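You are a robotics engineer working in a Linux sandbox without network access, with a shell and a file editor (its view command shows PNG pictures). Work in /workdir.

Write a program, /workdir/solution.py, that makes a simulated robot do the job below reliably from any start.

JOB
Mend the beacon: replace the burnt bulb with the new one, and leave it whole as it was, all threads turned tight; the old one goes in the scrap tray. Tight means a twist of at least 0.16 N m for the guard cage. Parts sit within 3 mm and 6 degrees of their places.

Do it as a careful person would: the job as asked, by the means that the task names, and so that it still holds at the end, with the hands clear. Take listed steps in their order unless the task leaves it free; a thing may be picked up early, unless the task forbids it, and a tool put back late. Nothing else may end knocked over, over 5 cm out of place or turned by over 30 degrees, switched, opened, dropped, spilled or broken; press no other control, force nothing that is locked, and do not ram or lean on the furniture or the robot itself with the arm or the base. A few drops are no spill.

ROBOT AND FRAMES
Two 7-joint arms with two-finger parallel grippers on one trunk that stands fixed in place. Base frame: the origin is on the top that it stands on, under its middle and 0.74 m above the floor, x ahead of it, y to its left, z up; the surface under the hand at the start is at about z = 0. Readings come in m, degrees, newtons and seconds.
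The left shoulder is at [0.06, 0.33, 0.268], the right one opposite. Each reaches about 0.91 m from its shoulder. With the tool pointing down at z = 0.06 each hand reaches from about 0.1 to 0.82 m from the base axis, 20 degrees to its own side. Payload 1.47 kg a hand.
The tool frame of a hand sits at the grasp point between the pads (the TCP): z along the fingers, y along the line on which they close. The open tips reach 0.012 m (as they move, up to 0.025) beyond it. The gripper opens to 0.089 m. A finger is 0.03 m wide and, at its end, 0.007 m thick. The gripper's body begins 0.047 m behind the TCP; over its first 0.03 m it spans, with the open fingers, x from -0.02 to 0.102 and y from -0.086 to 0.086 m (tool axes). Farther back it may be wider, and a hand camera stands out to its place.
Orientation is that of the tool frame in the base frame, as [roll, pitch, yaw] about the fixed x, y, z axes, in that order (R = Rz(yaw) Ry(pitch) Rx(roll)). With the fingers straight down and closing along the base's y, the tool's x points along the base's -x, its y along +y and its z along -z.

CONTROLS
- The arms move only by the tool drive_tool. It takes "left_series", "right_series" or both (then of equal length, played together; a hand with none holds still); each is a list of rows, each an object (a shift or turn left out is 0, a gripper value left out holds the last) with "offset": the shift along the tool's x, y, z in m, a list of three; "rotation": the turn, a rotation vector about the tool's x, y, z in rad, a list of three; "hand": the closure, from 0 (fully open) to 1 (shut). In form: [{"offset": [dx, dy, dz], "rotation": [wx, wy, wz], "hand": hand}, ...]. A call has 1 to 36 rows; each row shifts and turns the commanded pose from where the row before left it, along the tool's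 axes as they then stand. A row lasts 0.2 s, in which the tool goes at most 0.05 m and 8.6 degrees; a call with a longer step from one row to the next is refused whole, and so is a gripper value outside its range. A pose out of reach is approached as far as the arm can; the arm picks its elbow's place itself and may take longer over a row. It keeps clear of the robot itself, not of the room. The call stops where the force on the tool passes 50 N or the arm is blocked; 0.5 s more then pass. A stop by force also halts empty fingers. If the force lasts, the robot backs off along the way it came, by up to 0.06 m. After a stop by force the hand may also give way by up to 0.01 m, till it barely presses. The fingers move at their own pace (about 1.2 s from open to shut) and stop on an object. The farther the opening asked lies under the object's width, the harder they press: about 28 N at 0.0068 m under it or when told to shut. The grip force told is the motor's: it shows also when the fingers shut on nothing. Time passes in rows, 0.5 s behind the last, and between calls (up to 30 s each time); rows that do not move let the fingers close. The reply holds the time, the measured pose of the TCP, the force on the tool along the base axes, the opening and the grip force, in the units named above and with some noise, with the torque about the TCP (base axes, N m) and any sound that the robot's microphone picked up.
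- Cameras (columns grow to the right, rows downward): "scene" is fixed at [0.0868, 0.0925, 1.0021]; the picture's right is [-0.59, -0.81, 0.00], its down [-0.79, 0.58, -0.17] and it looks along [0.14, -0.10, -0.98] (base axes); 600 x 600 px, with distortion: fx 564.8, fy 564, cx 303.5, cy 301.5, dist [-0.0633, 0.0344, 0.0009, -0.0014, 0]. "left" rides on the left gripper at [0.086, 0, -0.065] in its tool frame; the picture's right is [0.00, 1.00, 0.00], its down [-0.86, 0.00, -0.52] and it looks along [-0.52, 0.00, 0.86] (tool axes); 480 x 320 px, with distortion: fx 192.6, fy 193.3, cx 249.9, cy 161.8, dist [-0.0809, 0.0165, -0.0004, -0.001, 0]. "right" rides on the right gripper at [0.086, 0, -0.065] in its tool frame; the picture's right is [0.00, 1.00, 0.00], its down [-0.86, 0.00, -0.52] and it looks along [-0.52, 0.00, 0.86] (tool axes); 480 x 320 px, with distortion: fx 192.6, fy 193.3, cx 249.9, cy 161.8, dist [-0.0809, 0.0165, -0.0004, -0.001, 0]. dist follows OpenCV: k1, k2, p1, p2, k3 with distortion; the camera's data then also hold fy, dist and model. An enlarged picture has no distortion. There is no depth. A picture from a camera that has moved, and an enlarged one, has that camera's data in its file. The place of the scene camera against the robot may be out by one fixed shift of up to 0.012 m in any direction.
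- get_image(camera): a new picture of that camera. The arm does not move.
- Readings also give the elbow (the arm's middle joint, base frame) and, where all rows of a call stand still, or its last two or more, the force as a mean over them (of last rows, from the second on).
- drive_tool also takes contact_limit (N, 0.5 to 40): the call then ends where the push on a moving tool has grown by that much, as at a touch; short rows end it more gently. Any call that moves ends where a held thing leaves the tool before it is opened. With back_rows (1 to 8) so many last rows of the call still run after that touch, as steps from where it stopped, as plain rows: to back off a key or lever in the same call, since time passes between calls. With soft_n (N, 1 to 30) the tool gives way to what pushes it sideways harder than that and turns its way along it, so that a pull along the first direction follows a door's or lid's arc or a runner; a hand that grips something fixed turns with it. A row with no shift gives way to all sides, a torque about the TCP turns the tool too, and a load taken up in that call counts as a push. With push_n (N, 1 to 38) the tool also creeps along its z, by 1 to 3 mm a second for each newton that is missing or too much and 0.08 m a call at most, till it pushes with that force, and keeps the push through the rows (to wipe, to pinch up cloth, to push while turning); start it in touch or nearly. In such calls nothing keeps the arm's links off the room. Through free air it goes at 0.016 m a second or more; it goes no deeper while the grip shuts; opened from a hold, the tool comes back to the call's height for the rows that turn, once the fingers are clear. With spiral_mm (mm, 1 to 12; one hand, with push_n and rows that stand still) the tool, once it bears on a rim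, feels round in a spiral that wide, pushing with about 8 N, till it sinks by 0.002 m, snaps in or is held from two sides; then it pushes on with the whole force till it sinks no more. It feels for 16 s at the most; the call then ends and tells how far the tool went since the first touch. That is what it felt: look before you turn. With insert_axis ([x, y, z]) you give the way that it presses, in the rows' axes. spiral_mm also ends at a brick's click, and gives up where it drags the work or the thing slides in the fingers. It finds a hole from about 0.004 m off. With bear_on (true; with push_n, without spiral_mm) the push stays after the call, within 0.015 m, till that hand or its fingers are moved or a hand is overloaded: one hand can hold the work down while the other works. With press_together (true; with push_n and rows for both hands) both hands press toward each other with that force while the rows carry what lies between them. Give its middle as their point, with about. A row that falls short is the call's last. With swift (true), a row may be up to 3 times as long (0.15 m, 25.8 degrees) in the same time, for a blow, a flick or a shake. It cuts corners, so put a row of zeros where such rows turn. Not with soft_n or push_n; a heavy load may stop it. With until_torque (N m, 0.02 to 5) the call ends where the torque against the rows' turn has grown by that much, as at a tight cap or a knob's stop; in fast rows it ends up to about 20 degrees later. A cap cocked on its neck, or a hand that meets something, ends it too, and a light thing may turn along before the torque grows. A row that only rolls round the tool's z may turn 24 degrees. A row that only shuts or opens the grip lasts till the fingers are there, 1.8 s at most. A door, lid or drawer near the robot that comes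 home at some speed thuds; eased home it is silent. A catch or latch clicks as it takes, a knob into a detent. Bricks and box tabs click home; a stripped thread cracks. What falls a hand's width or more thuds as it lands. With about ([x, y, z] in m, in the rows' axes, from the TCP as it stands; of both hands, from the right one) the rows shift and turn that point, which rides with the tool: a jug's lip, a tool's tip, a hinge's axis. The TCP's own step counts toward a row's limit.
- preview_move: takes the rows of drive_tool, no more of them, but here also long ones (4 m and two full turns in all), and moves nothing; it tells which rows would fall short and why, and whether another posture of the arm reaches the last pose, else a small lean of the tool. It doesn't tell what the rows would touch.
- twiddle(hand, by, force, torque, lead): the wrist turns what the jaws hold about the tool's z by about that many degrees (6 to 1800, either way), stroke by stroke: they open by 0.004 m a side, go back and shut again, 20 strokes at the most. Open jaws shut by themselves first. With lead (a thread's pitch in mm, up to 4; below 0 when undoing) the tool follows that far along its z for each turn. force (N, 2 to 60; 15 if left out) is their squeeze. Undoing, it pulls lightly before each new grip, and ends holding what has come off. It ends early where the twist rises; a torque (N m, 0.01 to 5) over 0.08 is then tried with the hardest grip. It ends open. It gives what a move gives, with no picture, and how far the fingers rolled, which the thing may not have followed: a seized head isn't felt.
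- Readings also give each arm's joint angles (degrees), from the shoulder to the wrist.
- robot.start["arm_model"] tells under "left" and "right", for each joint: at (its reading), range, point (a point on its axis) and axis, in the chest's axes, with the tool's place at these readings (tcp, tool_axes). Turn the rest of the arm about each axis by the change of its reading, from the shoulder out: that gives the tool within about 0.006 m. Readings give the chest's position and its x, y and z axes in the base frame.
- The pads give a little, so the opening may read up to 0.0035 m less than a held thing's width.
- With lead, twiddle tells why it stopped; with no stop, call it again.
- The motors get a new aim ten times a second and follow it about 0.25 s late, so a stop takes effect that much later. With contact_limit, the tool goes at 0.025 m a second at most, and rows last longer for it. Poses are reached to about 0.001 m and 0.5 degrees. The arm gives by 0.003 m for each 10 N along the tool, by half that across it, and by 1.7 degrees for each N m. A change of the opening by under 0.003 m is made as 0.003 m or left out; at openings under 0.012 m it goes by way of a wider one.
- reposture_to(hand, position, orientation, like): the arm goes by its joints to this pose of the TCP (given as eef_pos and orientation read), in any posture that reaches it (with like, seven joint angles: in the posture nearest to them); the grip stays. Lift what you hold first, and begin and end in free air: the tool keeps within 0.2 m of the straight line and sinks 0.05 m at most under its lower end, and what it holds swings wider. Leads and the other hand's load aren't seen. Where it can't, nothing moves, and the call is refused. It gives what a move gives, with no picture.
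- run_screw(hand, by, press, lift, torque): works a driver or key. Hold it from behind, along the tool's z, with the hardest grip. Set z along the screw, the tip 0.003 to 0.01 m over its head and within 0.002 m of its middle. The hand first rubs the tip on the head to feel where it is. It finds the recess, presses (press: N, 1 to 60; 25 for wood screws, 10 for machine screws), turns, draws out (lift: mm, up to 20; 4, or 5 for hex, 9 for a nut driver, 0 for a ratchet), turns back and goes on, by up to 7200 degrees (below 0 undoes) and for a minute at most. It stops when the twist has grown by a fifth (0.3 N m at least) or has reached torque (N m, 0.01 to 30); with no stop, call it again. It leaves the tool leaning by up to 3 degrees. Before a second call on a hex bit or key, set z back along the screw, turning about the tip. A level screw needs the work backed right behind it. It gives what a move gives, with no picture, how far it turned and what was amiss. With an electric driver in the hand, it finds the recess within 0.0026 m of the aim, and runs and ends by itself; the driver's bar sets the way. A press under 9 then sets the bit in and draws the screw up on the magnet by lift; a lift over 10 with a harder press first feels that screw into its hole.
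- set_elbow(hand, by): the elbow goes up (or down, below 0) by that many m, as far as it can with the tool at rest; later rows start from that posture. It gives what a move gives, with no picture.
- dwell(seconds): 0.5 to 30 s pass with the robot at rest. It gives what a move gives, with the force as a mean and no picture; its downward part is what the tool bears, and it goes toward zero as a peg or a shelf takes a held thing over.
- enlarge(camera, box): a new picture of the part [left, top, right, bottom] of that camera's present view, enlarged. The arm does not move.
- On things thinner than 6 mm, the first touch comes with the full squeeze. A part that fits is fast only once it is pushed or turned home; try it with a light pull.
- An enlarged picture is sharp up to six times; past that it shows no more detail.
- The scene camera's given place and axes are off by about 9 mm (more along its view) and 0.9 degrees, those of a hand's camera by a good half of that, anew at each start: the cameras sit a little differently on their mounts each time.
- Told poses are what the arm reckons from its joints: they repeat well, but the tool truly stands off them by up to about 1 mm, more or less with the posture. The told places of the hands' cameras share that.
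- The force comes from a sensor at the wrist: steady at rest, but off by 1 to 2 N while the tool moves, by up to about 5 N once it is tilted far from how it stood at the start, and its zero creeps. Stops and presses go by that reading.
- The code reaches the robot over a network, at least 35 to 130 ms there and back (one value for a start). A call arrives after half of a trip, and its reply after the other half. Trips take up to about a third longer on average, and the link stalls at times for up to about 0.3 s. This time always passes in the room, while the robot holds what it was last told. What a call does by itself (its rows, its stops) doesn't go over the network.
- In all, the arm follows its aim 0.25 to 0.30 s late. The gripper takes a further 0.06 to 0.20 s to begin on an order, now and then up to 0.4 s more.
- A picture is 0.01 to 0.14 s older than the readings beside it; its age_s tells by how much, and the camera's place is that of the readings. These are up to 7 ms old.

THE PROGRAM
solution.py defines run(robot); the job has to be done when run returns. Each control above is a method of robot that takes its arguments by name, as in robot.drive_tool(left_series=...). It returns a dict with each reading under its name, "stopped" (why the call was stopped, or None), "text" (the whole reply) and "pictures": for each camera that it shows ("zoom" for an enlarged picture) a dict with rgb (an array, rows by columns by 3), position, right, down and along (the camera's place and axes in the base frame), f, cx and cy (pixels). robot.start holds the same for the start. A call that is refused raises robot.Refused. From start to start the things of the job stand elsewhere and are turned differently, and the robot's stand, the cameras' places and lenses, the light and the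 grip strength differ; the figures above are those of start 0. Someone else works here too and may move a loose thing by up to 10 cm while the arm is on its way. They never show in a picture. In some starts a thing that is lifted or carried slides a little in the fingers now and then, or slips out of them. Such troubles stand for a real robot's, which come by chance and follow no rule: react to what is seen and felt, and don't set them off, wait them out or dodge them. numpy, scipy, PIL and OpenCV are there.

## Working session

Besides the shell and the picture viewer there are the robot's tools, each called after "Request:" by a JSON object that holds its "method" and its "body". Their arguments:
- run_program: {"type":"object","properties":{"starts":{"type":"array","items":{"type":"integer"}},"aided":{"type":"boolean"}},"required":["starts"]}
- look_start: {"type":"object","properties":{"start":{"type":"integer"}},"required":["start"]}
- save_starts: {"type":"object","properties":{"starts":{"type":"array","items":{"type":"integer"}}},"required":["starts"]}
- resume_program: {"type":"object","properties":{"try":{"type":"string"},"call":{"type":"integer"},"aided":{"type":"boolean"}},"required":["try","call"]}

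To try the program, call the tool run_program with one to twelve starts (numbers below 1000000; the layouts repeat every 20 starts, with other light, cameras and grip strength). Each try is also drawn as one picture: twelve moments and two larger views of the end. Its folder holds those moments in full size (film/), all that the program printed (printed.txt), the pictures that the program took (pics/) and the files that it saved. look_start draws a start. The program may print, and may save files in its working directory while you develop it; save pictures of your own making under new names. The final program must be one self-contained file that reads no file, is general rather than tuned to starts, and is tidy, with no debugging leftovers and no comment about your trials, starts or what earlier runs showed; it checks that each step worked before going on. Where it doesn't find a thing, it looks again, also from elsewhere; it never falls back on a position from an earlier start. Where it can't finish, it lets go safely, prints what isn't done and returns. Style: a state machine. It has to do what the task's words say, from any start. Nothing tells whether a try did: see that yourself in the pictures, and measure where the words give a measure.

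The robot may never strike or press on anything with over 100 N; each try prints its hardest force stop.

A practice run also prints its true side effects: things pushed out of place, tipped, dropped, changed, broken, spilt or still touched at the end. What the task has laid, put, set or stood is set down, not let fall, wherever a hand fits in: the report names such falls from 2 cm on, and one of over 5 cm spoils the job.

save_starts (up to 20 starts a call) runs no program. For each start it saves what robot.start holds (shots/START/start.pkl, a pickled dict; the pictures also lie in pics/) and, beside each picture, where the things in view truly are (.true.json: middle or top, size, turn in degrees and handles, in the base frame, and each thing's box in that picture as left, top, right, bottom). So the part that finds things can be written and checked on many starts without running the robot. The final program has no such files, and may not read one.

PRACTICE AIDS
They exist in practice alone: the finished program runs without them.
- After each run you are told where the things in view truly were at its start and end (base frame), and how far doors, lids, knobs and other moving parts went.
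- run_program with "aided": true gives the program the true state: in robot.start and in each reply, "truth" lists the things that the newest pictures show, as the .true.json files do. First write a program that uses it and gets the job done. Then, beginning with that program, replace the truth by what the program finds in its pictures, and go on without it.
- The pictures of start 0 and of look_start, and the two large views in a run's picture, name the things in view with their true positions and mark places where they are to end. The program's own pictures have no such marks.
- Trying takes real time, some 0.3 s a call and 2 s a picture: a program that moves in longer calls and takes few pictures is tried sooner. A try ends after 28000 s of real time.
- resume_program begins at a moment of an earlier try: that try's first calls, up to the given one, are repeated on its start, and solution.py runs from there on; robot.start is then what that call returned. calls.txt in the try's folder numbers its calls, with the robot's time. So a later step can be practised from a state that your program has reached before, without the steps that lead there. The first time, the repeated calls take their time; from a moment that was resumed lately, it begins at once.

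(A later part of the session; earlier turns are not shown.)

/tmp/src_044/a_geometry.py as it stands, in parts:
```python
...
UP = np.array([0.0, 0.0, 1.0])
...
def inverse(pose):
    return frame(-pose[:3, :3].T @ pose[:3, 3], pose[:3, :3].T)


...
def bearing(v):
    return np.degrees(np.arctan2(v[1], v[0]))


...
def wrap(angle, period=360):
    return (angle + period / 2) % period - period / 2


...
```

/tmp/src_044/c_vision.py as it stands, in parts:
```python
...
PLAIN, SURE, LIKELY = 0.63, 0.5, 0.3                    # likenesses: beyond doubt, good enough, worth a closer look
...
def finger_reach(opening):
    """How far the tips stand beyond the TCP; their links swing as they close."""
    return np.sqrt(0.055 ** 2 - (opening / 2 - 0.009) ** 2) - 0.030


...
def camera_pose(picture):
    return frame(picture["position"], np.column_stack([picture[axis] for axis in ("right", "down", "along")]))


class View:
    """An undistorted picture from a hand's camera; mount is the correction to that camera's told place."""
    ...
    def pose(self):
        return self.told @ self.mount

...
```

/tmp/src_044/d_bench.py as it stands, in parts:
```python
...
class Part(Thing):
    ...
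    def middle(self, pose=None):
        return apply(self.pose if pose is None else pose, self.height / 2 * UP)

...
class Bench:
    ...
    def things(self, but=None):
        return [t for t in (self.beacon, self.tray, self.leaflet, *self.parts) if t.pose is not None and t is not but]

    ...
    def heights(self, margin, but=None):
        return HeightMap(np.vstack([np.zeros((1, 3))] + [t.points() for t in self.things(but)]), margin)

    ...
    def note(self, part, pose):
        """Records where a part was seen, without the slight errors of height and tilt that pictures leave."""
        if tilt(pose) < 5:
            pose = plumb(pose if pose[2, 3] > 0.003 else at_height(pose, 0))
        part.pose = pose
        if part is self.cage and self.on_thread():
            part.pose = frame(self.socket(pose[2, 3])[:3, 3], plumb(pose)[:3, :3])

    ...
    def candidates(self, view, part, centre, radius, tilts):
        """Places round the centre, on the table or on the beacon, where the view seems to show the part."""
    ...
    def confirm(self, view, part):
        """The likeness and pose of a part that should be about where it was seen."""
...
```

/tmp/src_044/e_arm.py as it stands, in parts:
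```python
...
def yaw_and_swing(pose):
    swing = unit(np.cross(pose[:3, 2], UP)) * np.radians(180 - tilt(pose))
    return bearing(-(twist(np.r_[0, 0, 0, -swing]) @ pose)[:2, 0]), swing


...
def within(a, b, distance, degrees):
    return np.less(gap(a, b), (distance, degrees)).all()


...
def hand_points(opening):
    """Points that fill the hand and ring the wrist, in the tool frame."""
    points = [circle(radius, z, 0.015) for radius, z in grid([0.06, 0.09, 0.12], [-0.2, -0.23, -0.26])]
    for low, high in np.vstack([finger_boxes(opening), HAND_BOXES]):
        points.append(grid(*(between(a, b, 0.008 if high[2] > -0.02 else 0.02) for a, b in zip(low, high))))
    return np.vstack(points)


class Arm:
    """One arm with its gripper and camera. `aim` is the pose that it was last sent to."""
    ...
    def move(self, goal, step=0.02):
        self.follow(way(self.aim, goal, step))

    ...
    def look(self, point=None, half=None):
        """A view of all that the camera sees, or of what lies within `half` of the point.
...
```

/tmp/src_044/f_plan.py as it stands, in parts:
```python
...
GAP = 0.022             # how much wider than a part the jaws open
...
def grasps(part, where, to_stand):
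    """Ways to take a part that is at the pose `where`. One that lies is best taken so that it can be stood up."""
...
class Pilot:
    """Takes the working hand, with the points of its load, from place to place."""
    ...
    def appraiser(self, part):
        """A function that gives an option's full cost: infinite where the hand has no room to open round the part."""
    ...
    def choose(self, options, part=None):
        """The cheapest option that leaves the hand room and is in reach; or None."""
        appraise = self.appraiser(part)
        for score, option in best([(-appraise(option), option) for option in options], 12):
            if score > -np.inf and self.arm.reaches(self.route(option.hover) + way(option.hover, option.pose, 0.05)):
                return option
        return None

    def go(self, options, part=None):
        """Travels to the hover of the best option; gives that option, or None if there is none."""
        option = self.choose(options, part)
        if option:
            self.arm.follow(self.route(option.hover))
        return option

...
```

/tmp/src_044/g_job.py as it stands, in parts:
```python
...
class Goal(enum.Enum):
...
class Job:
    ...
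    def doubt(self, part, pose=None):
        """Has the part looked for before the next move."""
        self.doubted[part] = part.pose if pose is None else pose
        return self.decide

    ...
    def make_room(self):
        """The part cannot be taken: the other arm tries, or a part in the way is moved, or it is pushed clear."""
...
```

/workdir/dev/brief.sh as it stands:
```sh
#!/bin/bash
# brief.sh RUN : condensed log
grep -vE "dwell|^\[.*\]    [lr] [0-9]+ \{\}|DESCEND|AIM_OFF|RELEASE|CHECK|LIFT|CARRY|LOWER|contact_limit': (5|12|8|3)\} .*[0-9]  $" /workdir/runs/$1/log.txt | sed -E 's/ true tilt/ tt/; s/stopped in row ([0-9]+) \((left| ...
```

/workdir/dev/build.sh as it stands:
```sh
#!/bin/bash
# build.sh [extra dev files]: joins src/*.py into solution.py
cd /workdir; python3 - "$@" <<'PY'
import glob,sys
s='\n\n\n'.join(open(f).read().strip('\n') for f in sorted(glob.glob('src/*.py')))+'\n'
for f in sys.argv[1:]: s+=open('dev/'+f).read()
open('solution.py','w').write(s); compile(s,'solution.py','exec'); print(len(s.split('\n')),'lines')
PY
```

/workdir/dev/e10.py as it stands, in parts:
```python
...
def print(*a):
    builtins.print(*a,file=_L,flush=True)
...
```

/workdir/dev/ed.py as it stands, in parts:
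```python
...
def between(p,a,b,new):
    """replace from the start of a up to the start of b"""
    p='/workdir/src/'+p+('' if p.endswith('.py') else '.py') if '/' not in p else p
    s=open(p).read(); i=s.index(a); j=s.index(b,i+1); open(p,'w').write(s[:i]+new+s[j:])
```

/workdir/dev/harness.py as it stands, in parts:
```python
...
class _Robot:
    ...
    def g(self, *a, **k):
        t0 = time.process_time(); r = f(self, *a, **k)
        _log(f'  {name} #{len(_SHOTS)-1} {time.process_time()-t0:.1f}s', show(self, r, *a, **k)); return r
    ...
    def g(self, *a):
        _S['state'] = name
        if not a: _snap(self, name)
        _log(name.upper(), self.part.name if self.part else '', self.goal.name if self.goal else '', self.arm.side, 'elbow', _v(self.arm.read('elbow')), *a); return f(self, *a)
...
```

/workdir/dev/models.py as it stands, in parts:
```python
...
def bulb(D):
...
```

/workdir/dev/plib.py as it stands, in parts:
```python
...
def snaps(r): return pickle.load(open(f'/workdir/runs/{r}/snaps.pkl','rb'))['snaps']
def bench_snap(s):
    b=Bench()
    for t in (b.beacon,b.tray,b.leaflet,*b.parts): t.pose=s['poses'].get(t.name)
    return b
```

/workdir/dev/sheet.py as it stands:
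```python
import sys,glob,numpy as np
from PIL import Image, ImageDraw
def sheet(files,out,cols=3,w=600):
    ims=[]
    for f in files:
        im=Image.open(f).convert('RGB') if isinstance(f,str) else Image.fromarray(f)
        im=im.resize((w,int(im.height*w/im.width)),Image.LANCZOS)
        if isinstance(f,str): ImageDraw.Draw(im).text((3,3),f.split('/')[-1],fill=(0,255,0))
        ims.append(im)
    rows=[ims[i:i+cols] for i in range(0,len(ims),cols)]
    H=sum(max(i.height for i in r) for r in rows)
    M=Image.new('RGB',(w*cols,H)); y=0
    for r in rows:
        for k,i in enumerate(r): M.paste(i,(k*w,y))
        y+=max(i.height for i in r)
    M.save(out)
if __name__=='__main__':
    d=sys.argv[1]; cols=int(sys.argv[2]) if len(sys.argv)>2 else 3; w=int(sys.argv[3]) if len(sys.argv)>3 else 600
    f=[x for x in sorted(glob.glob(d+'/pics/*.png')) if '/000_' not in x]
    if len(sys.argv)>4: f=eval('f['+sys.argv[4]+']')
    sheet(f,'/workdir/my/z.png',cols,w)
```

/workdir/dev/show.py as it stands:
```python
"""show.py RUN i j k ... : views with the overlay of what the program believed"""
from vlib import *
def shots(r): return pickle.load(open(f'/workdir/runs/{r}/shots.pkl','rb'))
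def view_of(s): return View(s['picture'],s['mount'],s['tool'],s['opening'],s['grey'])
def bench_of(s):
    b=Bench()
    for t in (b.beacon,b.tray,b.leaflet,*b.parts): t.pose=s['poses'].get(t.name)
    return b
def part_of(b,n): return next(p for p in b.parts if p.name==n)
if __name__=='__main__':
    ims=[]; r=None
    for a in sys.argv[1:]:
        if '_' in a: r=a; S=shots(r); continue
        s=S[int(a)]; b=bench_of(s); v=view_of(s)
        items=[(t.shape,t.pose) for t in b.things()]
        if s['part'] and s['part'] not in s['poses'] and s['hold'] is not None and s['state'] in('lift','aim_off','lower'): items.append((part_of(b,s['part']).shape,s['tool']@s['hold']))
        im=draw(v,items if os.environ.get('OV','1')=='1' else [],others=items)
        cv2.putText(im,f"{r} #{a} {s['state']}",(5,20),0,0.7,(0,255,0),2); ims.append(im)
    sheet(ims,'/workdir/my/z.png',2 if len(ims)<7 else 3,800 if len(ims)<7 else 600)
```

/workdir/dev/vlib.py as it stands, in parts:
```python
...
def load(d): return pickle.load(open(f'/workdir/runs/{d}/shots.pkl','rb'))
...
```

```bash
cd /workdir && cat dev/vlib.py | head -60; cat runs/044_start206/pics/240_zoom.json | head -40; dev/brief.sh 045_start206 170 | grep -E "calibrate|new bulb" ; python3 - <<'E'
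import cv2,numpy as np
ids=[217,222,226,227,228,229,230,233,236,240,243,246,249,252,255,256,257,259,260,261,262,263,266,269,273,276,279,282,285,289,292,295,296,297,298,299,300,301,302,305,308,312]
ims=[]
for i in ids:
    im=cv2.resize(cv2.imread(f'runs/044_start206/pics/{i:03d}_zoom.png'),(270,180)); cv2.putText(im,str(i),(5,20),0,0.7,(0,255,0),2); ims.append(im)
cv2.imwrite('my/z.png',np.vstack([np.hstack(ims[k:k+6]) for k in range(0,42,6)]))
E
```

```text
import sys,pickle,glob,os,time
for f in ('a_geometry','b_shapes','c_vision','d_bench'): exec(open(f'/workdir/src/{f}.py').read())
np.set_printoptions(precision=2,suppress=True,linewidth=200)
from sheet import sheet
RUNS=['013_start1','013_start2']+[f'014_start{i}' for i in range(3,13)]
def load(d): return pickle.load(open(f'/workdir/runs/{d}/shots.pkl','rb'))
def mkview(s,mount=None,grey=None,h='left'):
    st=s['state']; p=list(s['pics'].values())[0]
    tool=frame(st[h+'_eef_pos'],Rotation.from_euler('xyz',st[h+'_orientation'],degrees=True).as_matrix())
    return View(p,np.eye(4) if mount is None else mount,tool,st[h+'_gripper_width'],grey)
def truth(s): return {t['name']:t for t in s['truth'] if 'centre' in t}
def draw(view,items,k=2,others=()):
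    im=cv2.resize(np.clip(view.rgb,0,255).astype(np.uint8),None,fx=k,fy=k,interpolation=cv2.INTER_CUBIC)
    for shape,pose in items:
        r=max(1.0,0.5*MM/view.pixel_size(pose[:3,3]))
        P,px,n,o,w=view.match(shape,pose,[a for a in others if a[0] is not shape],r)
        for q,ok in zip(px,(w>0)&(abs(o)<r)):
            cv2.circle(im,tuple(np.round(((q+0.5)*k-0.5)*8).astype(int).tolist()),9,(0,255,0) if ok else (255,0,255),-1,cv2.LINE_AA,3)
    return im
{"position": [0.2639, 0.3214, 0.1877], "right": [0.7597, 0.6503, -0.0002], "down": [0.5572, -0.6507, 0.5159], "along": [0.3354, -0.392, -0.8567], "f": 439.9, "cx": 240.5, "cy": 173.7, "age_s": 0.031}[ 20   27.9]   calibrate #5 1.9s 4 views 0.79 mount (0.1 -2.2 -3.1) [-0.19  0.32  0.22] beacon (289.1 -0.3 -0.0) tilt 0.0 yaw -90
[ 32   52.9] SEARCH new bulb  left elbow (108.1 243.0 549.1)
[ 35   57.9]   candidates #10 2.5s new bulb [0] 0.49 (257.4 185.9 29.1) tilt 1.1 yaw 0 ERR (-0.6 -1.1 0.1) tt 0 yaw 70.0 | 0.33 (518.6 -248.0 28.9) tilt 2.3 yaw 40 ERR (2
[ 36   57.9]   confirm #11 0.3s new bulb 0.67 (258.0 186.5 29.3) tilt 0.4 yaw 10 ERR (-0.0 -0.5 0.3) tt 0 yaw 70.0
[ 37   57.9]   confirm #12 0.2s new bulb 0.21 (525.7 -256.3 28.9) tilt 1.3 yaw 38 ERR (267.7 -443.3 -0.1) tt 0 yaw 70.0
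[ 38   57.9]   confirm #13 0.2s new bulb 0.25 (22.1 287.8 29.0) tilt 0.6 yaw 43 ERR (-235.9 100.8 0.0) tt 0 yaw 70.0
[143  277.3] APPROACH new bulb SOCKET left elbow (154.0 150.2 486.0)
[147  284.1]   confirm #31 0.5s new bulb 0.81 (257.3 186.2 29.2) tilt 0.1 yaw 10 ERR (-0.7 -0.8 0.2) tt 0 yaw 70.0
[151  289.8]   between_jaws #32 0.1s new bulb 0.75 (257.2 186.4 28.8) tilt 0.6 yaw 10 ERR (-0.8 -0.6 -0.2) tt 0 yaw 70.0
[154  293.4]   in_hand #33 0.4s new bulb 0.74 hold (0.2 -0.0 48.0) swing 0.3 | (257.6 186.0 58.3) tilt 0.1 yaw 11 ERR (-1.4 -1.0 -0.7) tt 0 yaw 70.0
[157  298.8]   in_hand #34 0.6s new bulb 0.69 hold (0.1 -0.1 48.1) swing 0.3 | (287.6 -0.1 139.3) tilt 0.5 yaw 28 ERR (-1.4 -1.1 -0.7) tt 1 yaw 89.0
[163  312.6]   confirm #35 0.5s new bulb 0.79 (289.8 -0.4 87.0) tilt 0.1 yaw -92 ERR (-1.2 -0.4 -0.0) tt 0 yaw 89.0
```

View /workdir/my/z.png

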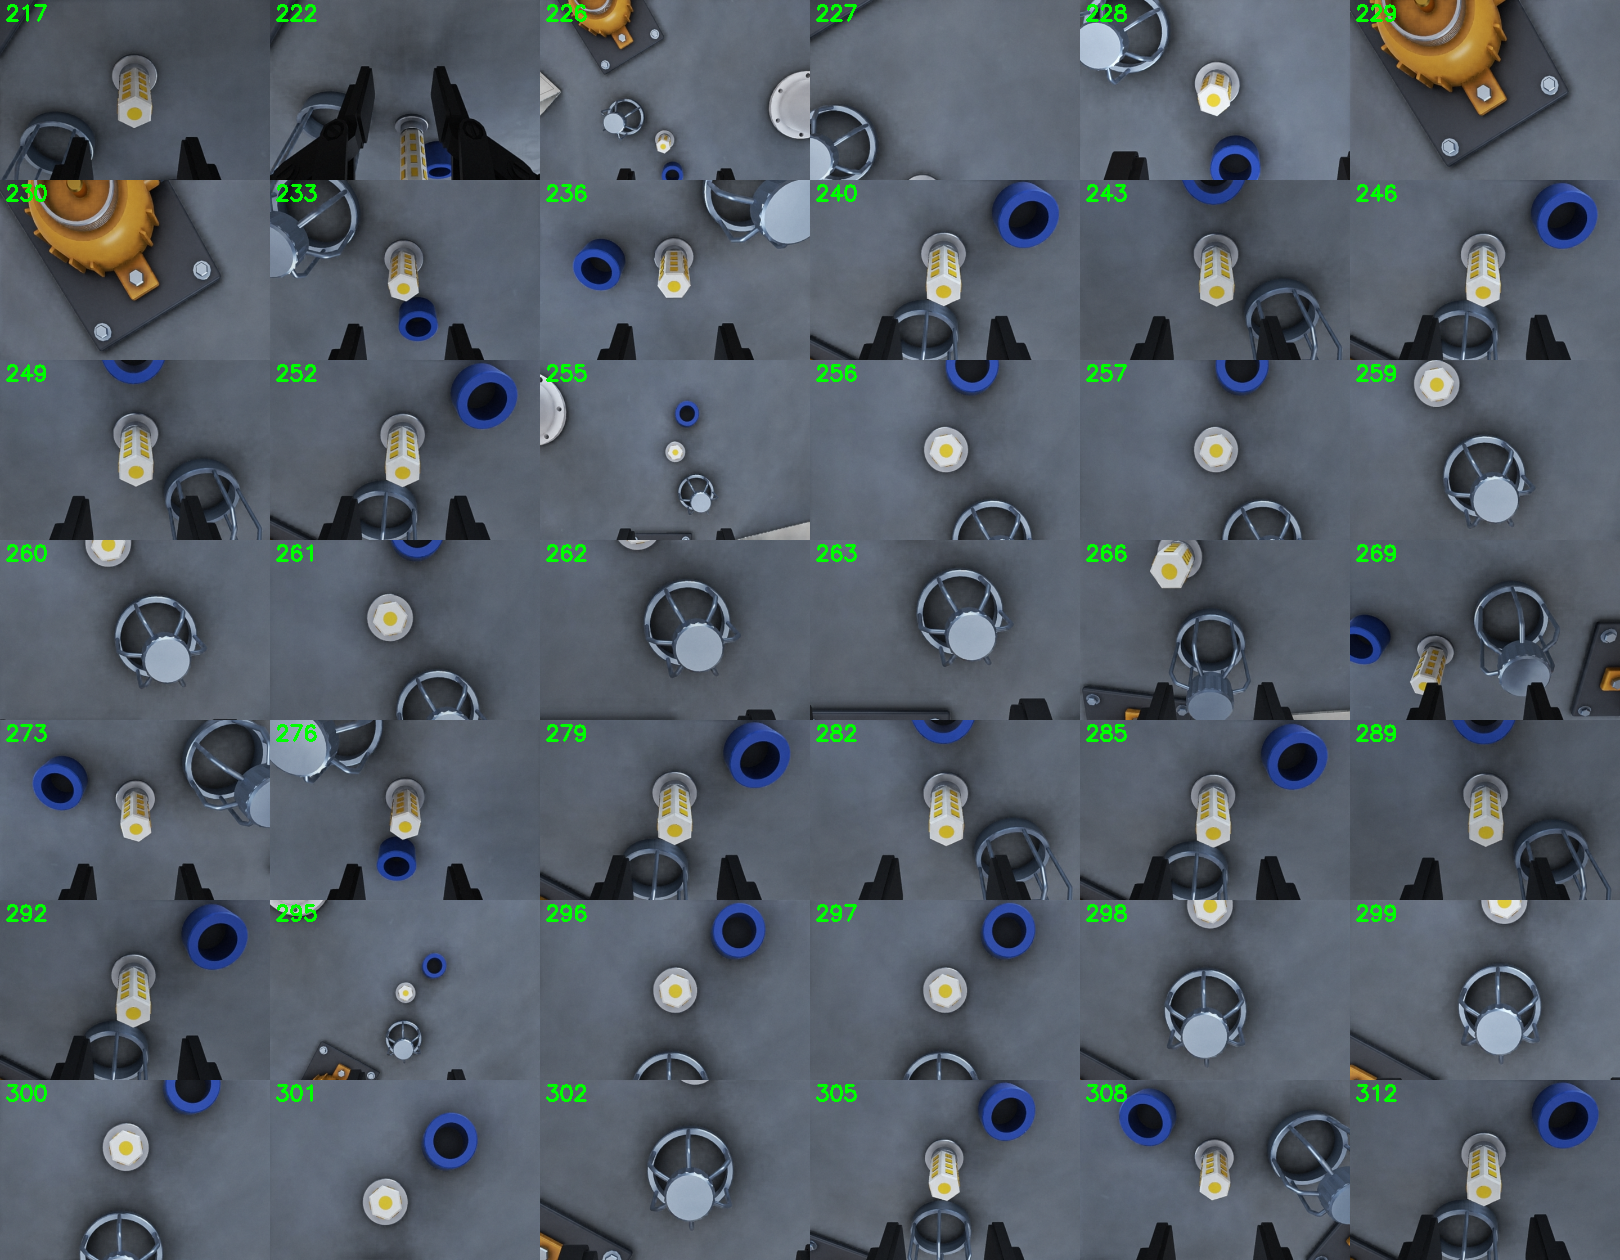

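```bash
cd /workdir && cat dev/plib.py; cat dev/resume.sh; cat dev/ed.py; sed -n 872,905p solution.py
```

```text
from show import *
for f in ('e_arm','f_plan'): exec(open(f'/workdir/src/{f}.py').read())
def snaps(r): return pickle.load(open(f'/workdir/runs/{r}/snaps.pkl','rb'))['snaps']
def bench_snap(s):
    b=Bench()
    for t in (b.beacon,b.tray,b.leaflet,*b.parts): t.pose=s['poses'].get(t.name)
    return b
#!/bin/bash
# resume.sh RUN CALL STATE [extra.py]: builds solution.py so that it goes on from that snapshot
cd /workdir; python3 - "$@" <<'PY'
import sys,pickle,base64
d=pickle.load(open(f'runs/{sys.argv[1]}/snaps.pkl','rb'))
s=next(s for s in d['snaps'] if s['n']==int(sys.argv[2]) and s['state']==sys.argv[3]); s['lenses']=d['lenses']
t=f"\nimport base64\n_RESUME = pickle.loads(base64.b64decode({base64.b64encode(pickle.dumps(s))!r}))\n"
if len(sys.argv)>4: t+=open(sys.argv[4]).read()
open('dev/_resume.py','w').write(t)
PY
dev/build.sh harness.py _resume.py
def sub(p,a,b):
    p='/workdir/src/'+p+('' if p.endswith('.py') else '.py') if '/' not in p else p
    s=open(p).read(); assert s.count(a)==1,(p,s.count(a),a); open(p,'w').write(s.replace(a,b))
def between(p,a,b,new):
    """replace from the start of a up to the start of b"""
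    p='/workdir/src/'+p+('' if p.endswith('.py') else '.py') if '/' not in p else p
    s=open(p).read(); i=s.index(a); j=s.index(b,i+1); open(p,'w').write(s[:i]+new+s[j:])
    (near, far), sweep = np.linalg.norm(ends, axis=1), wrap(bearing(ends[1]) - bearing(ends[0]))
    length = np.linalg.norm([far - near, max(near, far) * np.radians(sweep), (goal - start)[2, 3]])
    poses = way(start, goal, step * (gap(start, goal)[0] + MM) / (length + MM), turn)
    for s, pose in zip(np.linspace(0, 1, len(poses) + 1)[1:], poses):
        pose[:2, 3] = (pivot + apply(turned("z", s * sweep), unit(ends[0])) * (near + s * (far - near)))[:2]
    return poses


def as_rows(poses):
    steps = [inverse(a) @ b for a, b in zip(poses, poses[1:])]
    return [{"offset": step[:3, 3].round(8).tolist(),
             "rotation": Rotation.from_matrix(step[:3, :3]).as_rotvec().round(8).tolist()} for step in steps]


@functools.lru_cache
def hand_points(opening):
    """Points that fill the hand and ring the wrist, in the tool frame."""
    points = [circle(radius, z, 0.015) for radius, z in grid([0.06, 0.09, 0.12], [-0.2, -0.23, -0.26])]
    for low, high in np.vstack([finger_boxes(opening), HAND_BOXES]):
        points.append(grid(*(between(a, b, 0.008 if high[2] > -0.02 else 0.02) for a, b in zip(low, high))))
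    return np.vstack(points)


class Arm:
    """One arm with its gripper and camera. `aim` is the pose that it was last sent to."""

    def __init__(self, robot, side):
        model = robot.start["arm_model"][side]
        self.robot, self.side, self.reply = robot, side, robot.start
        self.shoulder = np.add(robot.start["chest position"], model["point"][0])
        self.wrist_sense = np.sign(model["axis"][6][2])
        self.first_posture = list(self.read("joint angles"))
        self.offset, self.twist_zero = np.zeros(3), 0.0     # corrections to the readings
        self.aim, self.opening, self.squeezing = self.pose, WIDEST, False
```

```bash
cd /workdir/dev && cat > osc.py <<'E'
from plib import *
import json
S=shots('045_start206'); sn=snaps('045_start206')
s0=next(s for s in sn if s['state']=='approach' and s['part']=='new bulb')
A=s0['arms']['left']['arm']
arm=Arm.__new__(Arm); vars(arm).update(A); arm.side='left'
b=bench_snap(s0)
def view(i,opening=0.0437):
    d=json.load(open(f'/workdir/runs/044_start206/pics/{i:03d}_zoom.json')); d['rgb']=cv2.imread(f'/workdir/runs/044_start206/pics/{i:03d}_zoom.png')[...,::-1].copy()
    d={k:(np.array(v) if isinstance(v,list) else v) for k,v in d.items()}
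    tool=camera_pose(d)@inverse(arm.camera)
    return View(d,arm.mount,tool,opening,arm.grey)
print({t.name:(t.pose[:3,3]*1000).round() for t in b.things()})
v=view(255); b.bulb.pose=None
for p in (b.cage,b.collar):
    p.pose=None
    c=b.candidates(v,p,np.array([0.28,0.25,0]),0.15,[0]); b.note(p,c[0][1]); print(p.name,c[0][0],p.pose[:3,3]*1000)
c=b.candidates(view(226),b.bulb,np.array([0.26,0.24,0]),0.15,[0]); b.note(b.bulb,c[0][1]); print(c[0][0],b.bulb.pose[:3,3]*1000)
pil=Pilot(arm,b); arm.opening=0.0437
for i in (240,243,246,249,252,279,282,285,289,292,312):
    v=view(i); l,pose=b.confirm(v,b.bulb); b.note(b.bulb,pose); arm.aim=v.tool
    arm.turn_to=lambda g:(wrap(yaw_and_swing(g)[0]-yaw_and_swing(arm.aim)[0]),0)
    ap=pil.appraiser(b.bulb)
    part=b.bulb; hand = hand_points(part.width + GAP) + (finger_reach(part.width) - finger_reach(part.width + GAP)) * UP
    close=b.heights(0.004,but=part); wide=b.heights(0.016,but=part)
    print(i,f'{l:.2f}',(pose[:3,3]*1000).round(1),'yaw',round(bearing(pose[:3,0]),1),'hand',round(yaw_and_swing(arm.aim)[0]),[(round(yaw_and_swing(g.pose)[0]),round(ap(g),0)) for g in grasps(part,part.pose,True)])
E
python3 osc.py
```

```text
{'beacon': array([289.,  -0.,  -0.]), 'scrap tray': array([ 300., -231.,    0.]), 'leaflet': array([ 588., -101.,    0.]), 'burnt bulb': array([ 301., -232.,    4.]), 'new bulb': array([258., 186.,   0.]), 'holding collar': array([340., 360.,   0.]), 'dome': array([419., -81.,   0.]), 'guard cage': array([380., 220.,   0.])}
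guard cage 0.5436893203883495 [359.27 179.49   0.  ]
holding collar 0.89171974522293 [340.49 322.09   0.  ]
0.5608856088560885 [320.12 254.33   0.  ]
240 0.80 [319.5 256.    0.2] yaw 100.3 hand -49 [(-170, inf), (-110, inf), (-50, np.float64(70.0)), (10, inf), (70, inf), (130, inf)]
243 0.79 [320.3 256.    0.1] yaw 159.6 hand -109 [(-110, inf), (-50, np.float64(90.0)), (10, inf), (70, inf), (130, inf), (-170, inf)]
246 0.77 [319.5 255.9   0.4] yaw 160.4 hand -50 [(-110, inf), (-50, np.float64(70.0)), (10, inf), (70, inf), (130, inf), (-170, inf)]
249 0.79 [320.2 255.9   0.1] yaw -140.3 hand -109 [(-50, np.float64(89.0)), (10, inf), (70, inf), (130, inf), (-170, inf), (-110, inf)]
252 0.80 [319.6 255.8   0.1] yaw -79.7 hand -50 [(10, inf), (70, inf), (130, inf), (-170, inf), (-110, inf), (-50, np.float64(70.0))]
279 0.79 [319.6 255.9   0.2] yaw -79.4 hand -49 [(11, inf), (71, inf), (131, inf), (-169, inf), (-109, inf), (-49, np.float64(70.0))]
282 0.81 [320.4 256.    0.1] yaw -20.5 hand -109 [(70, inf), (130, inf), (-170, inf), (-110, inf), (-50, np.float64(90.0)), (10, inf)]
285 0.80 [319.5 255.8   0.1] yaw -19.4 hand -50 [(71, inf), (131, inf), (-169, inf), (-109, inf), (-49, np.float64(70.0)), (11, inf)]
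289 0.80 [320.2 255.7   0.1] yaw 39.7 hand -109 [(130, inf), (-170, inf), (-110, inf), (-50, np.float64(89.0)), (10, inf), (70, inf)]
292 0.80 [319.5 256.    0.2] yaw 40.4 hand -49 [(130, inf), (-170, inf), (-110, inf), (-50, np.float64(70.0)), (10, inf), (70, inf)]
312 0.80 [319.5 255.7   0.2] yaw 100.4 hand -49 [(-170, inf), (-110, inf), (-50, np.float64(70.0)), (10, inf), (70, inf), (130, inf)]
```

```bash
cd /workdir/dev && python3 - <<'E'
from ed import *
between('g_job','''        for looks in range(5):''','''    def make_room(self):''','''        to_stand = self.goal is not Goal.TRAY
        for _ in range(5):
            if not self.pilot.go(grasps(part, part.pose, to_stand), part):
                return self.make_room
            likeness, pose = bench.confirm(arm.look(part.middle(), 0.065), part)
            if likeness < SURE:
                break
            bench.note(part, pose)
            below = [grasp for grasp in grasps(part, part.pose, to_stand) if within(arm.aim, grasp.hover, 0.008, 12)]
            grasp = self.pilot.choose(below, part)
            if grasp:
                arm.move(grasp.hover)
                self.place = grasp.pose
                return self.descend
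        return self.doubt(part)

''')
E
cd /workdir; diff -r /tmp/src_044 src; cat dev/drops.py; cat dev/odd.py; dev/build.sh harness.py drops.py
```

```text
diff -r /tmp/src_044/g_job.py src/g_job.py
199,201c199,201
<         for looks in range(5):
<             grasp = self.pilot.choose(grasps(part, part.pose, self.goal is not Goal.TRAY), part)
<             if grasp is None:
---
>         to_stand = self.goal is not Goal.TRAY
>         for _ in range(5):
>             if not self.pilot.go(grasps(part, part.pose, to_stand), part):
203,207d202
<             if looks and within(arm.aim, grasp.hover, 0.008, 12):
<                 arm.move(grasp.hover)
<                 self.place = grasp.pose
<                 return self.descend
<             arm.follow(self.pilot.route(grasp.hover))
211a207,212
>             below = [grasp for grasp in grasps(part, part.pose, to_stand) if within(arm.aim, grasp.hover, 0.008, 12)]
>             grasp = self.pilot.choose(below, part)
>             if grasp:
>                 arm.move(grasp.hover)
>                 self.place = grasp.pose
>                 return self.descend

# ---- dev only: lets go of the held part at random moments of a carry
MAX_MOVES = 32
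_follow = Arm.follow
_D = {}
def _butter(self, poses):
    job = _S['job']
    if not _D:
        _D['rng'] = np.random.default_rng(int(abs(self.robot.start['left_eef_pos'][0]) * 1e4 + abs(self.robot.start['right_eef_pos'][1]) * 1e7))
        _D['at'] = set(_D['rng'].choice(_CARRIES, _NDROPS, replace=False).tolist()); _D['n'] = -1
    if _S.get('state') == 'carry' and self.squeezing and len(poses) > 3:
        _D['n'] += 1
        if _D['n'] in _D['at']:
            k = int(_D['rng'].integers(1, len(poses) - 1))
            _follow(self, poses[:k])
            if _D['rng'].random() < 0.5: _follow(self, way(self.aim, shifted(self.aim @ turned('y', _D['rng'].uniform(15, 45)), 0.01 * UP), 0.02)); poses = [self.aim] * len(poses)
            _log('DROP', job.part.name, _p(job.part, self.pose @ job.hold))
            self.robot.drive_tool(**{f'{self.side}_series': [{'hand': 1 - (job.part.width + 0.008) / WIDEST}]})
            self.robot.dwell(seconds=0.5)
            self.reply = self.robot.drive_tool(**{f'{self.side}_series': [{'hand': 1 - self.opening / WIDEST}]})
            poses = poses[k:k + 1]
    return _follow(self, poses)
Arm.follow = _butter
_CARRIES, _NDROPS = 9, 2
"""odd.py PREFIX : one paragraph per run with what was out of the ordinary"""
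import sys,glob,re,os
import numpy as np
for d in sorted(glob.glob(f'/workdir/runs/{sys.argv[1]}*'),key=lambda d:(d[:-len(d.split('start')[-1])],int(d.split('start')[-1]))):
    if not os.path.exists(d+'/log.txt'): continue
    L=open(d+'/log.txt').read().split('\n'); ev=[]; lows={}; lastin={}; rel=[]
    for l in L:
        m=re.match(r'\[ *(\d+) +([\d.]+)\] +(.*)',l)
        if not m:
            if l.strip(): ev.append(l.strip()[:90])
            continue
        n,t,r=m.groups(); w=r.split()
        if w[0] in('WITHDRAW','BACK_OUT','UPSET','CHANGE_ARM','RETRY_CARRY','GIVE_UP','SET_DOWN_HERE','DROP') or (w[0]=='SEARCH' and int(n)>55):
            ev.append(f"{n}:{w[0]} {' '.join(w[1:3]).replace('guard ','').replace('holding ','')}"+(' '+r.split(')')[-1][:40] if w[0] in('UPSET','GIVE_UP') else ''))
        if 'spiral_mm' in r: ev.append(f'{n}:spiral')
        if w[0] in('confirm','in_hand','between_jaws','pinpoint','calibrate'):
            q=re.search(r's (.*?) (\d\.\d\d) ',r); name,s=q.group(1).split()[-1] if w[0]!='calibrate' else '',float(q.group(2))
            name={'bulb':q.group(1)}.get(name,name)
            e=re.search(r'ERR \((.*?)\)',r); e=np.array(e.group(1).split(),float) if e else np.zeros(3)
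            if int(n)>55 or w[0]=='calibrate':
                if s<0.56 or (np.hypot(*e[:2])>2.2 or abs(e[-1])>2.2): ev.append(f"{n}:{w[0]}{w[1]} {name} {s} err{np.linalg.norm(e):.1f}")
            if w[0]=='in_hand':
                h=re.search(r'hold \((.*?)\) swing ([\d.]+)',r); z=float(h.group(1).split()[2]); sw=float(h.group(2))
                nom={'cage':105.5,'dome':53.6,'collar':36.2}.get(name,46.5)
                if (abs(z-nom)>4 or sw>2.5) and lastin.get(name)!=round(z/3): ev.append(f'{n}:slid {name} {z-nom:.0f}mm sw{sw:.0f}')
                lastin[name]=round(z/3)
        if w[0]=='END': print(os.path.basename(d),f't={t}',r[4:])
    if ev: print('    '+'; '.join(ev)[:int(sys.argv[2]) if len(sys.argv)>2 else 700])
1857 lines
```

Request:
{"method": "run_program", "body": {"starts": [130,131,132,133,134,135,136,137,138,139,140,141], "aided": true}}

```text
start 130: the program ran to its end; ended at 623 s after 366 calls; force stops 0; side effects: bn burnt was dropped, not set down; picture: runs/046_start130/film.png
truly, at the start (base frame, m): bulb middle [0.188, 0.041, 0.029], turned 149.0 degrees; beacon dome middle [0.34, 0.05, 0.095], turned -90.0 degrees; guard cage middle [0.34, 0.05, 0.106], turned -90.0 degrees; scrap tray top [0.35, -0.18, 0.004], turned -90.0 degrees; scrap tray middle [0.35, -0.18, 0.015], turned -90.0 degrees; leaflet middle [0.606, 0.032, 0.133], turned -108.0 degrees
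truly, at the end (base frame, m): beacon dome middle [0.339, 0.049, 0.095], turned -126.0 degrees; guard cage middle [0.34, 0.05, 0.106], turned -26.0 degrees; burnt bulb middle [0.37, -0.212, 0.019], turned 72.0 degrees; scrap tray top [0.35, -0.18, 0.004], turned -90.0 degrees; box of beacon domes middle [0.73, 0.65, 0.05], turned -87.0 degrees
The beacon is mended; the cage was turned to 0.29 N m.

start 131: the program ran to its end; ended at 717 s after 403 calls; force stops 0; side effects: none; picture: runs/046_start131/film.png
truly, at the start (base frame, m): bulb middle [0.223, 0.144, 0.029], turned 124.0 degrees; beacon dome middle [0.34, 0.05, 0.095], turned -90.0 degrees; guard cage middle [0.34, 0.05, 0.106], turned -90.0 degrees; scrap tray top [0.35, -0.18, 0.004], turned -90.0 degrees; leaflet middle [0.613, -0.042, 0.133], turned -106.0 degrees; scrap tray middle [0.35, -0.18, 0.015], turned -90.0 degrees
truly, at the end (base frame, m): bulb middle [0.34, 0.05, 0.087], turned 150.0 degrees; beacon dome middle [0.34, 0.05, 0.095], turned -87.0 degrees; guard cage middle [0.34, 0.05, 0.106], turned -90.0 degrees; burnt bulb middle [0.348, -0.182, 0.019], turned -1.0 degrees; scrap tray top [0.35, -0.18, 0.004], turned -90.0 degrees; box of beacon domes middle [0.73, 0.65, 0.05], turned -87.0 degrees
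The beacon is mended; the cage was turned to 0.29 N m.

start 132: the program ran to its end; ended at 605 s after 318 calls; force stops 0; side effects: none; picture: runs/046_start132/film.png
truly, at the start (base frame, m): bulb middle [0.19, 0.142, 0.029], turned 59.0 degrees; beacon dome middle [0.34, 0.15, 0.095], turned -90.0 degrees; guard cage middle [0.34, 0.15, 0.106], turned -90.0 degrees; scrap tray top [0.35, -0.08, 0.004], turned -90.0 degrees; scrap tray middle [0.35, -0.08, 0.015], turned -90.0 degrees; leaflet middle [0.538, 0.286, 0.133], turned -92.0 degrees
truly, at the end (base frame, m): bulb middle [0.34, 0.15, 0.087], turned 30.0 degrees; beacon dome middle [0.34, 0.149, 0.095], turned -128.0 degrees; guard cage middle [0.34, 0.15, 0.106], turned -84.0 degrees; burnt bulb middle [0.349, -0.08, 0.033], turned -120.0 degrees; scrap tray top [0.35, -0.08, 0.004], turned -90.0 degrees; leaflet middle [0.538, 0.286, 0.133], turned -92.0 degrees
The beacon is mended; the cage was turned to 0.30 N m.

start 133: the program ran to its end; ended at 716 s after 385 calls; force stops 0; side effects: none; picture: runs/046_start133/film.png
truly, at the start (base frame, m): bulb middle [0.208, 0.239, 0.029], turned 135.0 degrees; beacon dome middle [0.34, 0.05, 0.095], turned -90.0 degrees; guard cage middle [0.34, 0.05, 0.106], turned -90.0 degrees; scrap tray top [0.35, -0.18, 0.004], turned -90.0 degrees; scrap tray middle [0.35, -0.18, 0.015], turned -90.0 degrees; leaflet middle [0.648, 0.019, 0.133], turned -105.0 degrees
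truly, at the end (base frame, m): bulb middle [0.34, 0.051, 0.087], turned 150.0 degrees; beacon dome middle [0.34, 0.049, 0.095], turned -90.0 degrees; guard cage middle [0.34, 0.05, 0.106], turned -87.0 degrees; burnt bulb middle [0.351, -0.18, 0.033], turned -90.0 degrees; scrap tray top [0.35, -0.18, 0.004], turned -90.0 degrees; box of beacon domes middle [0.73, 0.65, 0.05], turned -87.0 degrees
The beacon is mended; the cage was turned to 0.30 N m.

start 134: the program ran to its end; ended at 930 s after 500 calls; force stops 0; side effects: none; picture: runs/046_start134/film.png
truly, at the start (base frame, m): bulb middle [0.171, 0.014, 0.029], turned -13.0 degrees; beacon dome middle [0.29, 0.1, 0.095], turned -90.0 degrees; guard cage middle [0.29, 0.1, 0.106], turned -90.0 degrees; scrap tray top [0.3, -0.13, 0.004], turned -90.0 degrees; leaflet middle [0.537, 0.235, 0.133], turned -110.0 degrees; scrap tray middle [0.3, -0.13, 0.015], turned -90.0 degrees
truly, at the end (base frame, m): bulb middle [0.29, 0.1, 0.087], turned -29.0 degrees; beacon dome middle [0.291, 0.1, 0.095], turned 131.0 degrees; guard cage middle [0.29, 0.1, 0.106], turned 32.0 degrees; burnt bulb middle [0.299, -0.13, 0.033], turned -90.0 degrees; scrap tray top [0.3, -0.13, 0.004], turned -90.0 degrees; box of beacon domes middle [0.68, 0.7, 0.05], turned -87.0 degrees; box of spare seals middle [0.695, -0.535, 0.03], turned -86.0 degrees
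The beacon is mended; the cage was turned to 0.29 N m.

start 135: the program ran to its end; ended at 685 s after 355 calls; force stops 0; side effects: none; picture: runs/046_start135/film.png
truly, at the start (base frame, m): bulb middle [0.418, 0.215, 0.029], turned -29.0 degrees; beacon dome middle [0.34, 0.0, 0.095], turned -90.0 degrees; guard cage middle [0.34, 0.0, 0.106], turned -90.0 degrees; scrap tray top [0.35, -0.23, 0.004], turned -90.0 degrees; scrap tray middle [0.35, -0.23, 0.015], turned -90.0 degrees; leaflet middle [0.657, -0.131, 0.133], turned -79.0 degrees
truly, at the end (base frame, m): bulb middle [0.34, 0.0, 0.087], turned -30.0 degrees; beacon dome middle [0.34, 0.0, 0.095], turned -90.0 degrees; guard cage middle [0.34, 0.0, 0.106], turned 96.0 degrees; burnt bulb middle [0.349, -0.231, 0.033], turned -90.0 degrees; scrap tray top [0.35, -0.23, 0.004], turned -90.0 degrees; box of beacon domes middle [0.73, 0.6, 0.05], turned -87.0 degrees
The beacon is mended; the cage was turned to 0.29 N m.

start 136: the program ran to its end; ended at 1405 s after 782 calls; force stops 0; side effects: bn burnt was dropped, not set down; picture: runs/046_start136/film.png
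truly, at the start (base frame, m): bulb middle [0.173, 0.122, 0.029], turned 135.0 degrees; beacon dome middle [0.29, 0.1, 0.095], turned -90.0 degrees; guard cage middle [0.29, 0.1, 0.106], turned -90.0 degrees; scrap tray top [0.3, -0.13, 0.004], turned -90.0 degrees; scrap tray middle [0.3, -0.13, 0.015], turned -90.0 degrees
truly, at the end (base frame, m): bulb middle [0.173, 0.122, 0.029], turned 135.0 degrees; holding collar middle [0.44, 0.04, 0.013], turned -100.0 degrees; beacon dome middle [0.31, -0.162, 0.03], turned 163.0 degrees; guard cage middle [0.341, 0.301, 0.048], turned -48.0 degrees; burnt bulb middle [0.421, 0.142, 0.029], turned -90.0 degrees; scrap tray top [0.301, -0.135, 0.004], turned -92.0 degrees; box of beacon domes middle [0.68, 0.7, 0.05], turned -87.0 degrees; box of spare seals middle [0.695, -0.535, 0.03], turned -86.0 degrees
Stopped, as the burnt bulb could not be placed. Not done: scrap the burnt bulb, fit the new bulb, fit the holding collar, fit the dome, fit the guard cage, tighten the cage.

start 137: the program ran to its end; ended at 1824 s after 726 calls; force stops 0; side effects: none; picture: runs/046_start137/film.png
truly, at the start (base frame, m): bulb middle [0.284, 0.219, 0.029], turned -114.0 degrees; beacon dome middle [0.29, 0.05, 0.095], turned -90.0 degrees; guard cage middle [0.29, 0.05, 0.106], turned -90.0 degrees; scrap tray top [0.3, -0.18, 0.004], turned -90.0 degrees; scrap tray middle [0.3, -0.18, 0.015], turned -90.0 degrees; leaflet middle [0.621, -0.045, 0.133], turned -86.0 degrees
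truly, at the end (base frame, m): bulb middle [0.29, 0.05, 0.087], turned -90.0 degrees; beacon dome middle [0.29, 0.05, 0.095], turned -170.0 degrees; guard cage middle [0.29, 0.05, 0.106], turned -26.0 degrees; burnt bulb middle [0.3, -0.18, 0.033], turned -90.0 degrees; scrap tray top [0.3, -0.18, 0.004], turned -90.0 degrees; box of beacon domes middle [0.68, 0.65, 0.05], turned -87.0 degrees; box of spare seals middle [0.695, -0.585, 0.03], turned -86.0 degrees
The beacon is mended; the cage was turned to 0.29 N m.

start 138: the program ran to its end; ended at 875 s after 486 calls; force stops 0; side effects: none; picture: runs/046_start138/film.png
truly, at the start (base frame, m): bulb middle [0.368, 0.265, 0.029], turned 105.0 degrees; beacon dome middle [0.34, 0.1, 0.095], turned -90.0 degrees; guard cage middle [0.34, 0.1, 0.106], turned -90.0 degrees; scrap tray top [0.35, -0.13, 0.004], turned -90.0 degrees; scrap tray middle [0.35, -0.13, 0.015], turned -90.0 degrees; leaflet middle [0.562, 0.216, 0.133], turned -85.0 degrees
truly, at the end (base frame, m): bulb middle [0.34, 0.1, 0.087], turned 88.0 degrees; beacon dome middle [0.341, 0.1, 0.095], turned 18.0 degrees; guard cage middle [0.34, 0.1, 0.106], turned -86.0 degrees; burnt bulb middle [0.351, -0.129, 0.033], turned -91.0 degrees; scrap tray top [0.352, -0.13, 0.004], turned -91.0 degrees
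The beacon is mended; the cage was turned to 0.30 N m.

start 139: the program ran to its end; ended at 946 s after 493 calls; force stops 0; side effects: none; picture: runs/046_start139/film.png
truly, at the start (base frame, m): bulb middle [0.192, 0.037, 0.029], turned 63.0 degrees; beacon dome middle [0.34, 0.1, 0.095], turned -90.0 degrees; guard cage middle [0.34, 0.1, 0.106], turned -90.0 degrees; scrap tray top [0.35, -0.13, 0.004], turned -90.0 degrees; scrap tray middle [0.35, -0.13, 0.015], turned -90.0 degrees
truly, at the end (base frame, m): bulb middle [0.34, 0.099, 0.087], turned 90.0 degrees; beacon dome middle [0.339, 0.099, 0.095], turned 34.0 degrees; guard cage middle [0.34, 0.1, 0.106], turned -98.0 degrees; burnt bulb middle [0.35, -0.13, 0.033], turned -120.0 degrees; scrap tray top [0.35, -0.13, 0.004], turned -90.0 degrees
The beacon is mended; the cage was turned to 0.29 N m.

start 140: the program ran to its end; ended at 671 s after 363 calls; force stops 0; side effects: none; picture: runs/046_start140/film.png
truly, at the start (base frame, m): bulb middle [0.176, 0.198, 0.029], turned 89.0 degrees; beacon dome middle [0.29, 0.05, 0.095], turned -90.0 degrees; guard cage middle [0.29, 0.05, 0.106], turned -90.0 degrees; scrap tray top [0.3, -0.18, 0.004], turned -90.0 degrees; scrap tray middle [0.3, -0.18, 0.015], turned -90.0 degrees; leaflet middle [0.611, 0.071, 0.133], turned -78.0 degrees
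truly, at the end (base frame, m): bulb middle [0.29, 0.05, 0.087], turned 90.0 degrees; beacon dome middle [0.29, 0.051, 0.095], turned 144.0 degrees; guard cage middle [0.29, 0.05, 0.106], turned -89.0 degrees; burnt bulb middle [0.3, -0.181, 0.033], turned -90.0 degrees; scrap tray top [0.3, -0.18, 0.004], turned -90.0 degrees; box of beacon domes middle [0.68, 0.65, 0.05], turned -87.0 degrees; box of spare seals middle [0.695, -0.585, 0.03], turned -86.0 degrees
The beacon is mended; the cage was turned to 0.29 N m.

start 141: the program ran to its end; ended at 762 s after 415 calls; force stops 0; side effects: none; picture: runs/046_start141/film.png
truly, at the start (base frame, m): bulb middle [0.281, 0.296, 0.029], turned -77.0 degrees; beacon dome middle [0.29, 0.05, 0.095], turned -90.0 degrees; guard cage middle [0.29, 0.05, 0.106], turned -90.0 degrees; scrap tray top [0.3, -0.18, 0.004], turned -90.0 degrees; leaflet middle [0.56, -0.029, 0.133], turned -79.0 degrees; scrap tray middle [0.3, -0.18, 0.015], turned -90.0 degrees
truly, at the end (base frame, m): bulb middle [0.29, 0.05, 0.087], turned -149.0 degrees; beacon dome middle [0.29, 0.05, 0.095], turned 147.0 degrees; guard cage middle [0.29, 0.05, 0.106], turned -85.0 degrees; burnt bulb middle [0.3, -0.18, 0.033], turned -90.0 degrees; scrap tray top [0.3, -0.18, 0.004], turned -90.0 degrees; box of beacon domes middle [0.68, 0.65, 0.05], turned -87.0 degrees; box of spare seals middle [0.695, -0.585, 0.03], turned -86.0 degrees
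The beacon is mended; the cage was turned to 0.29 N m.
```

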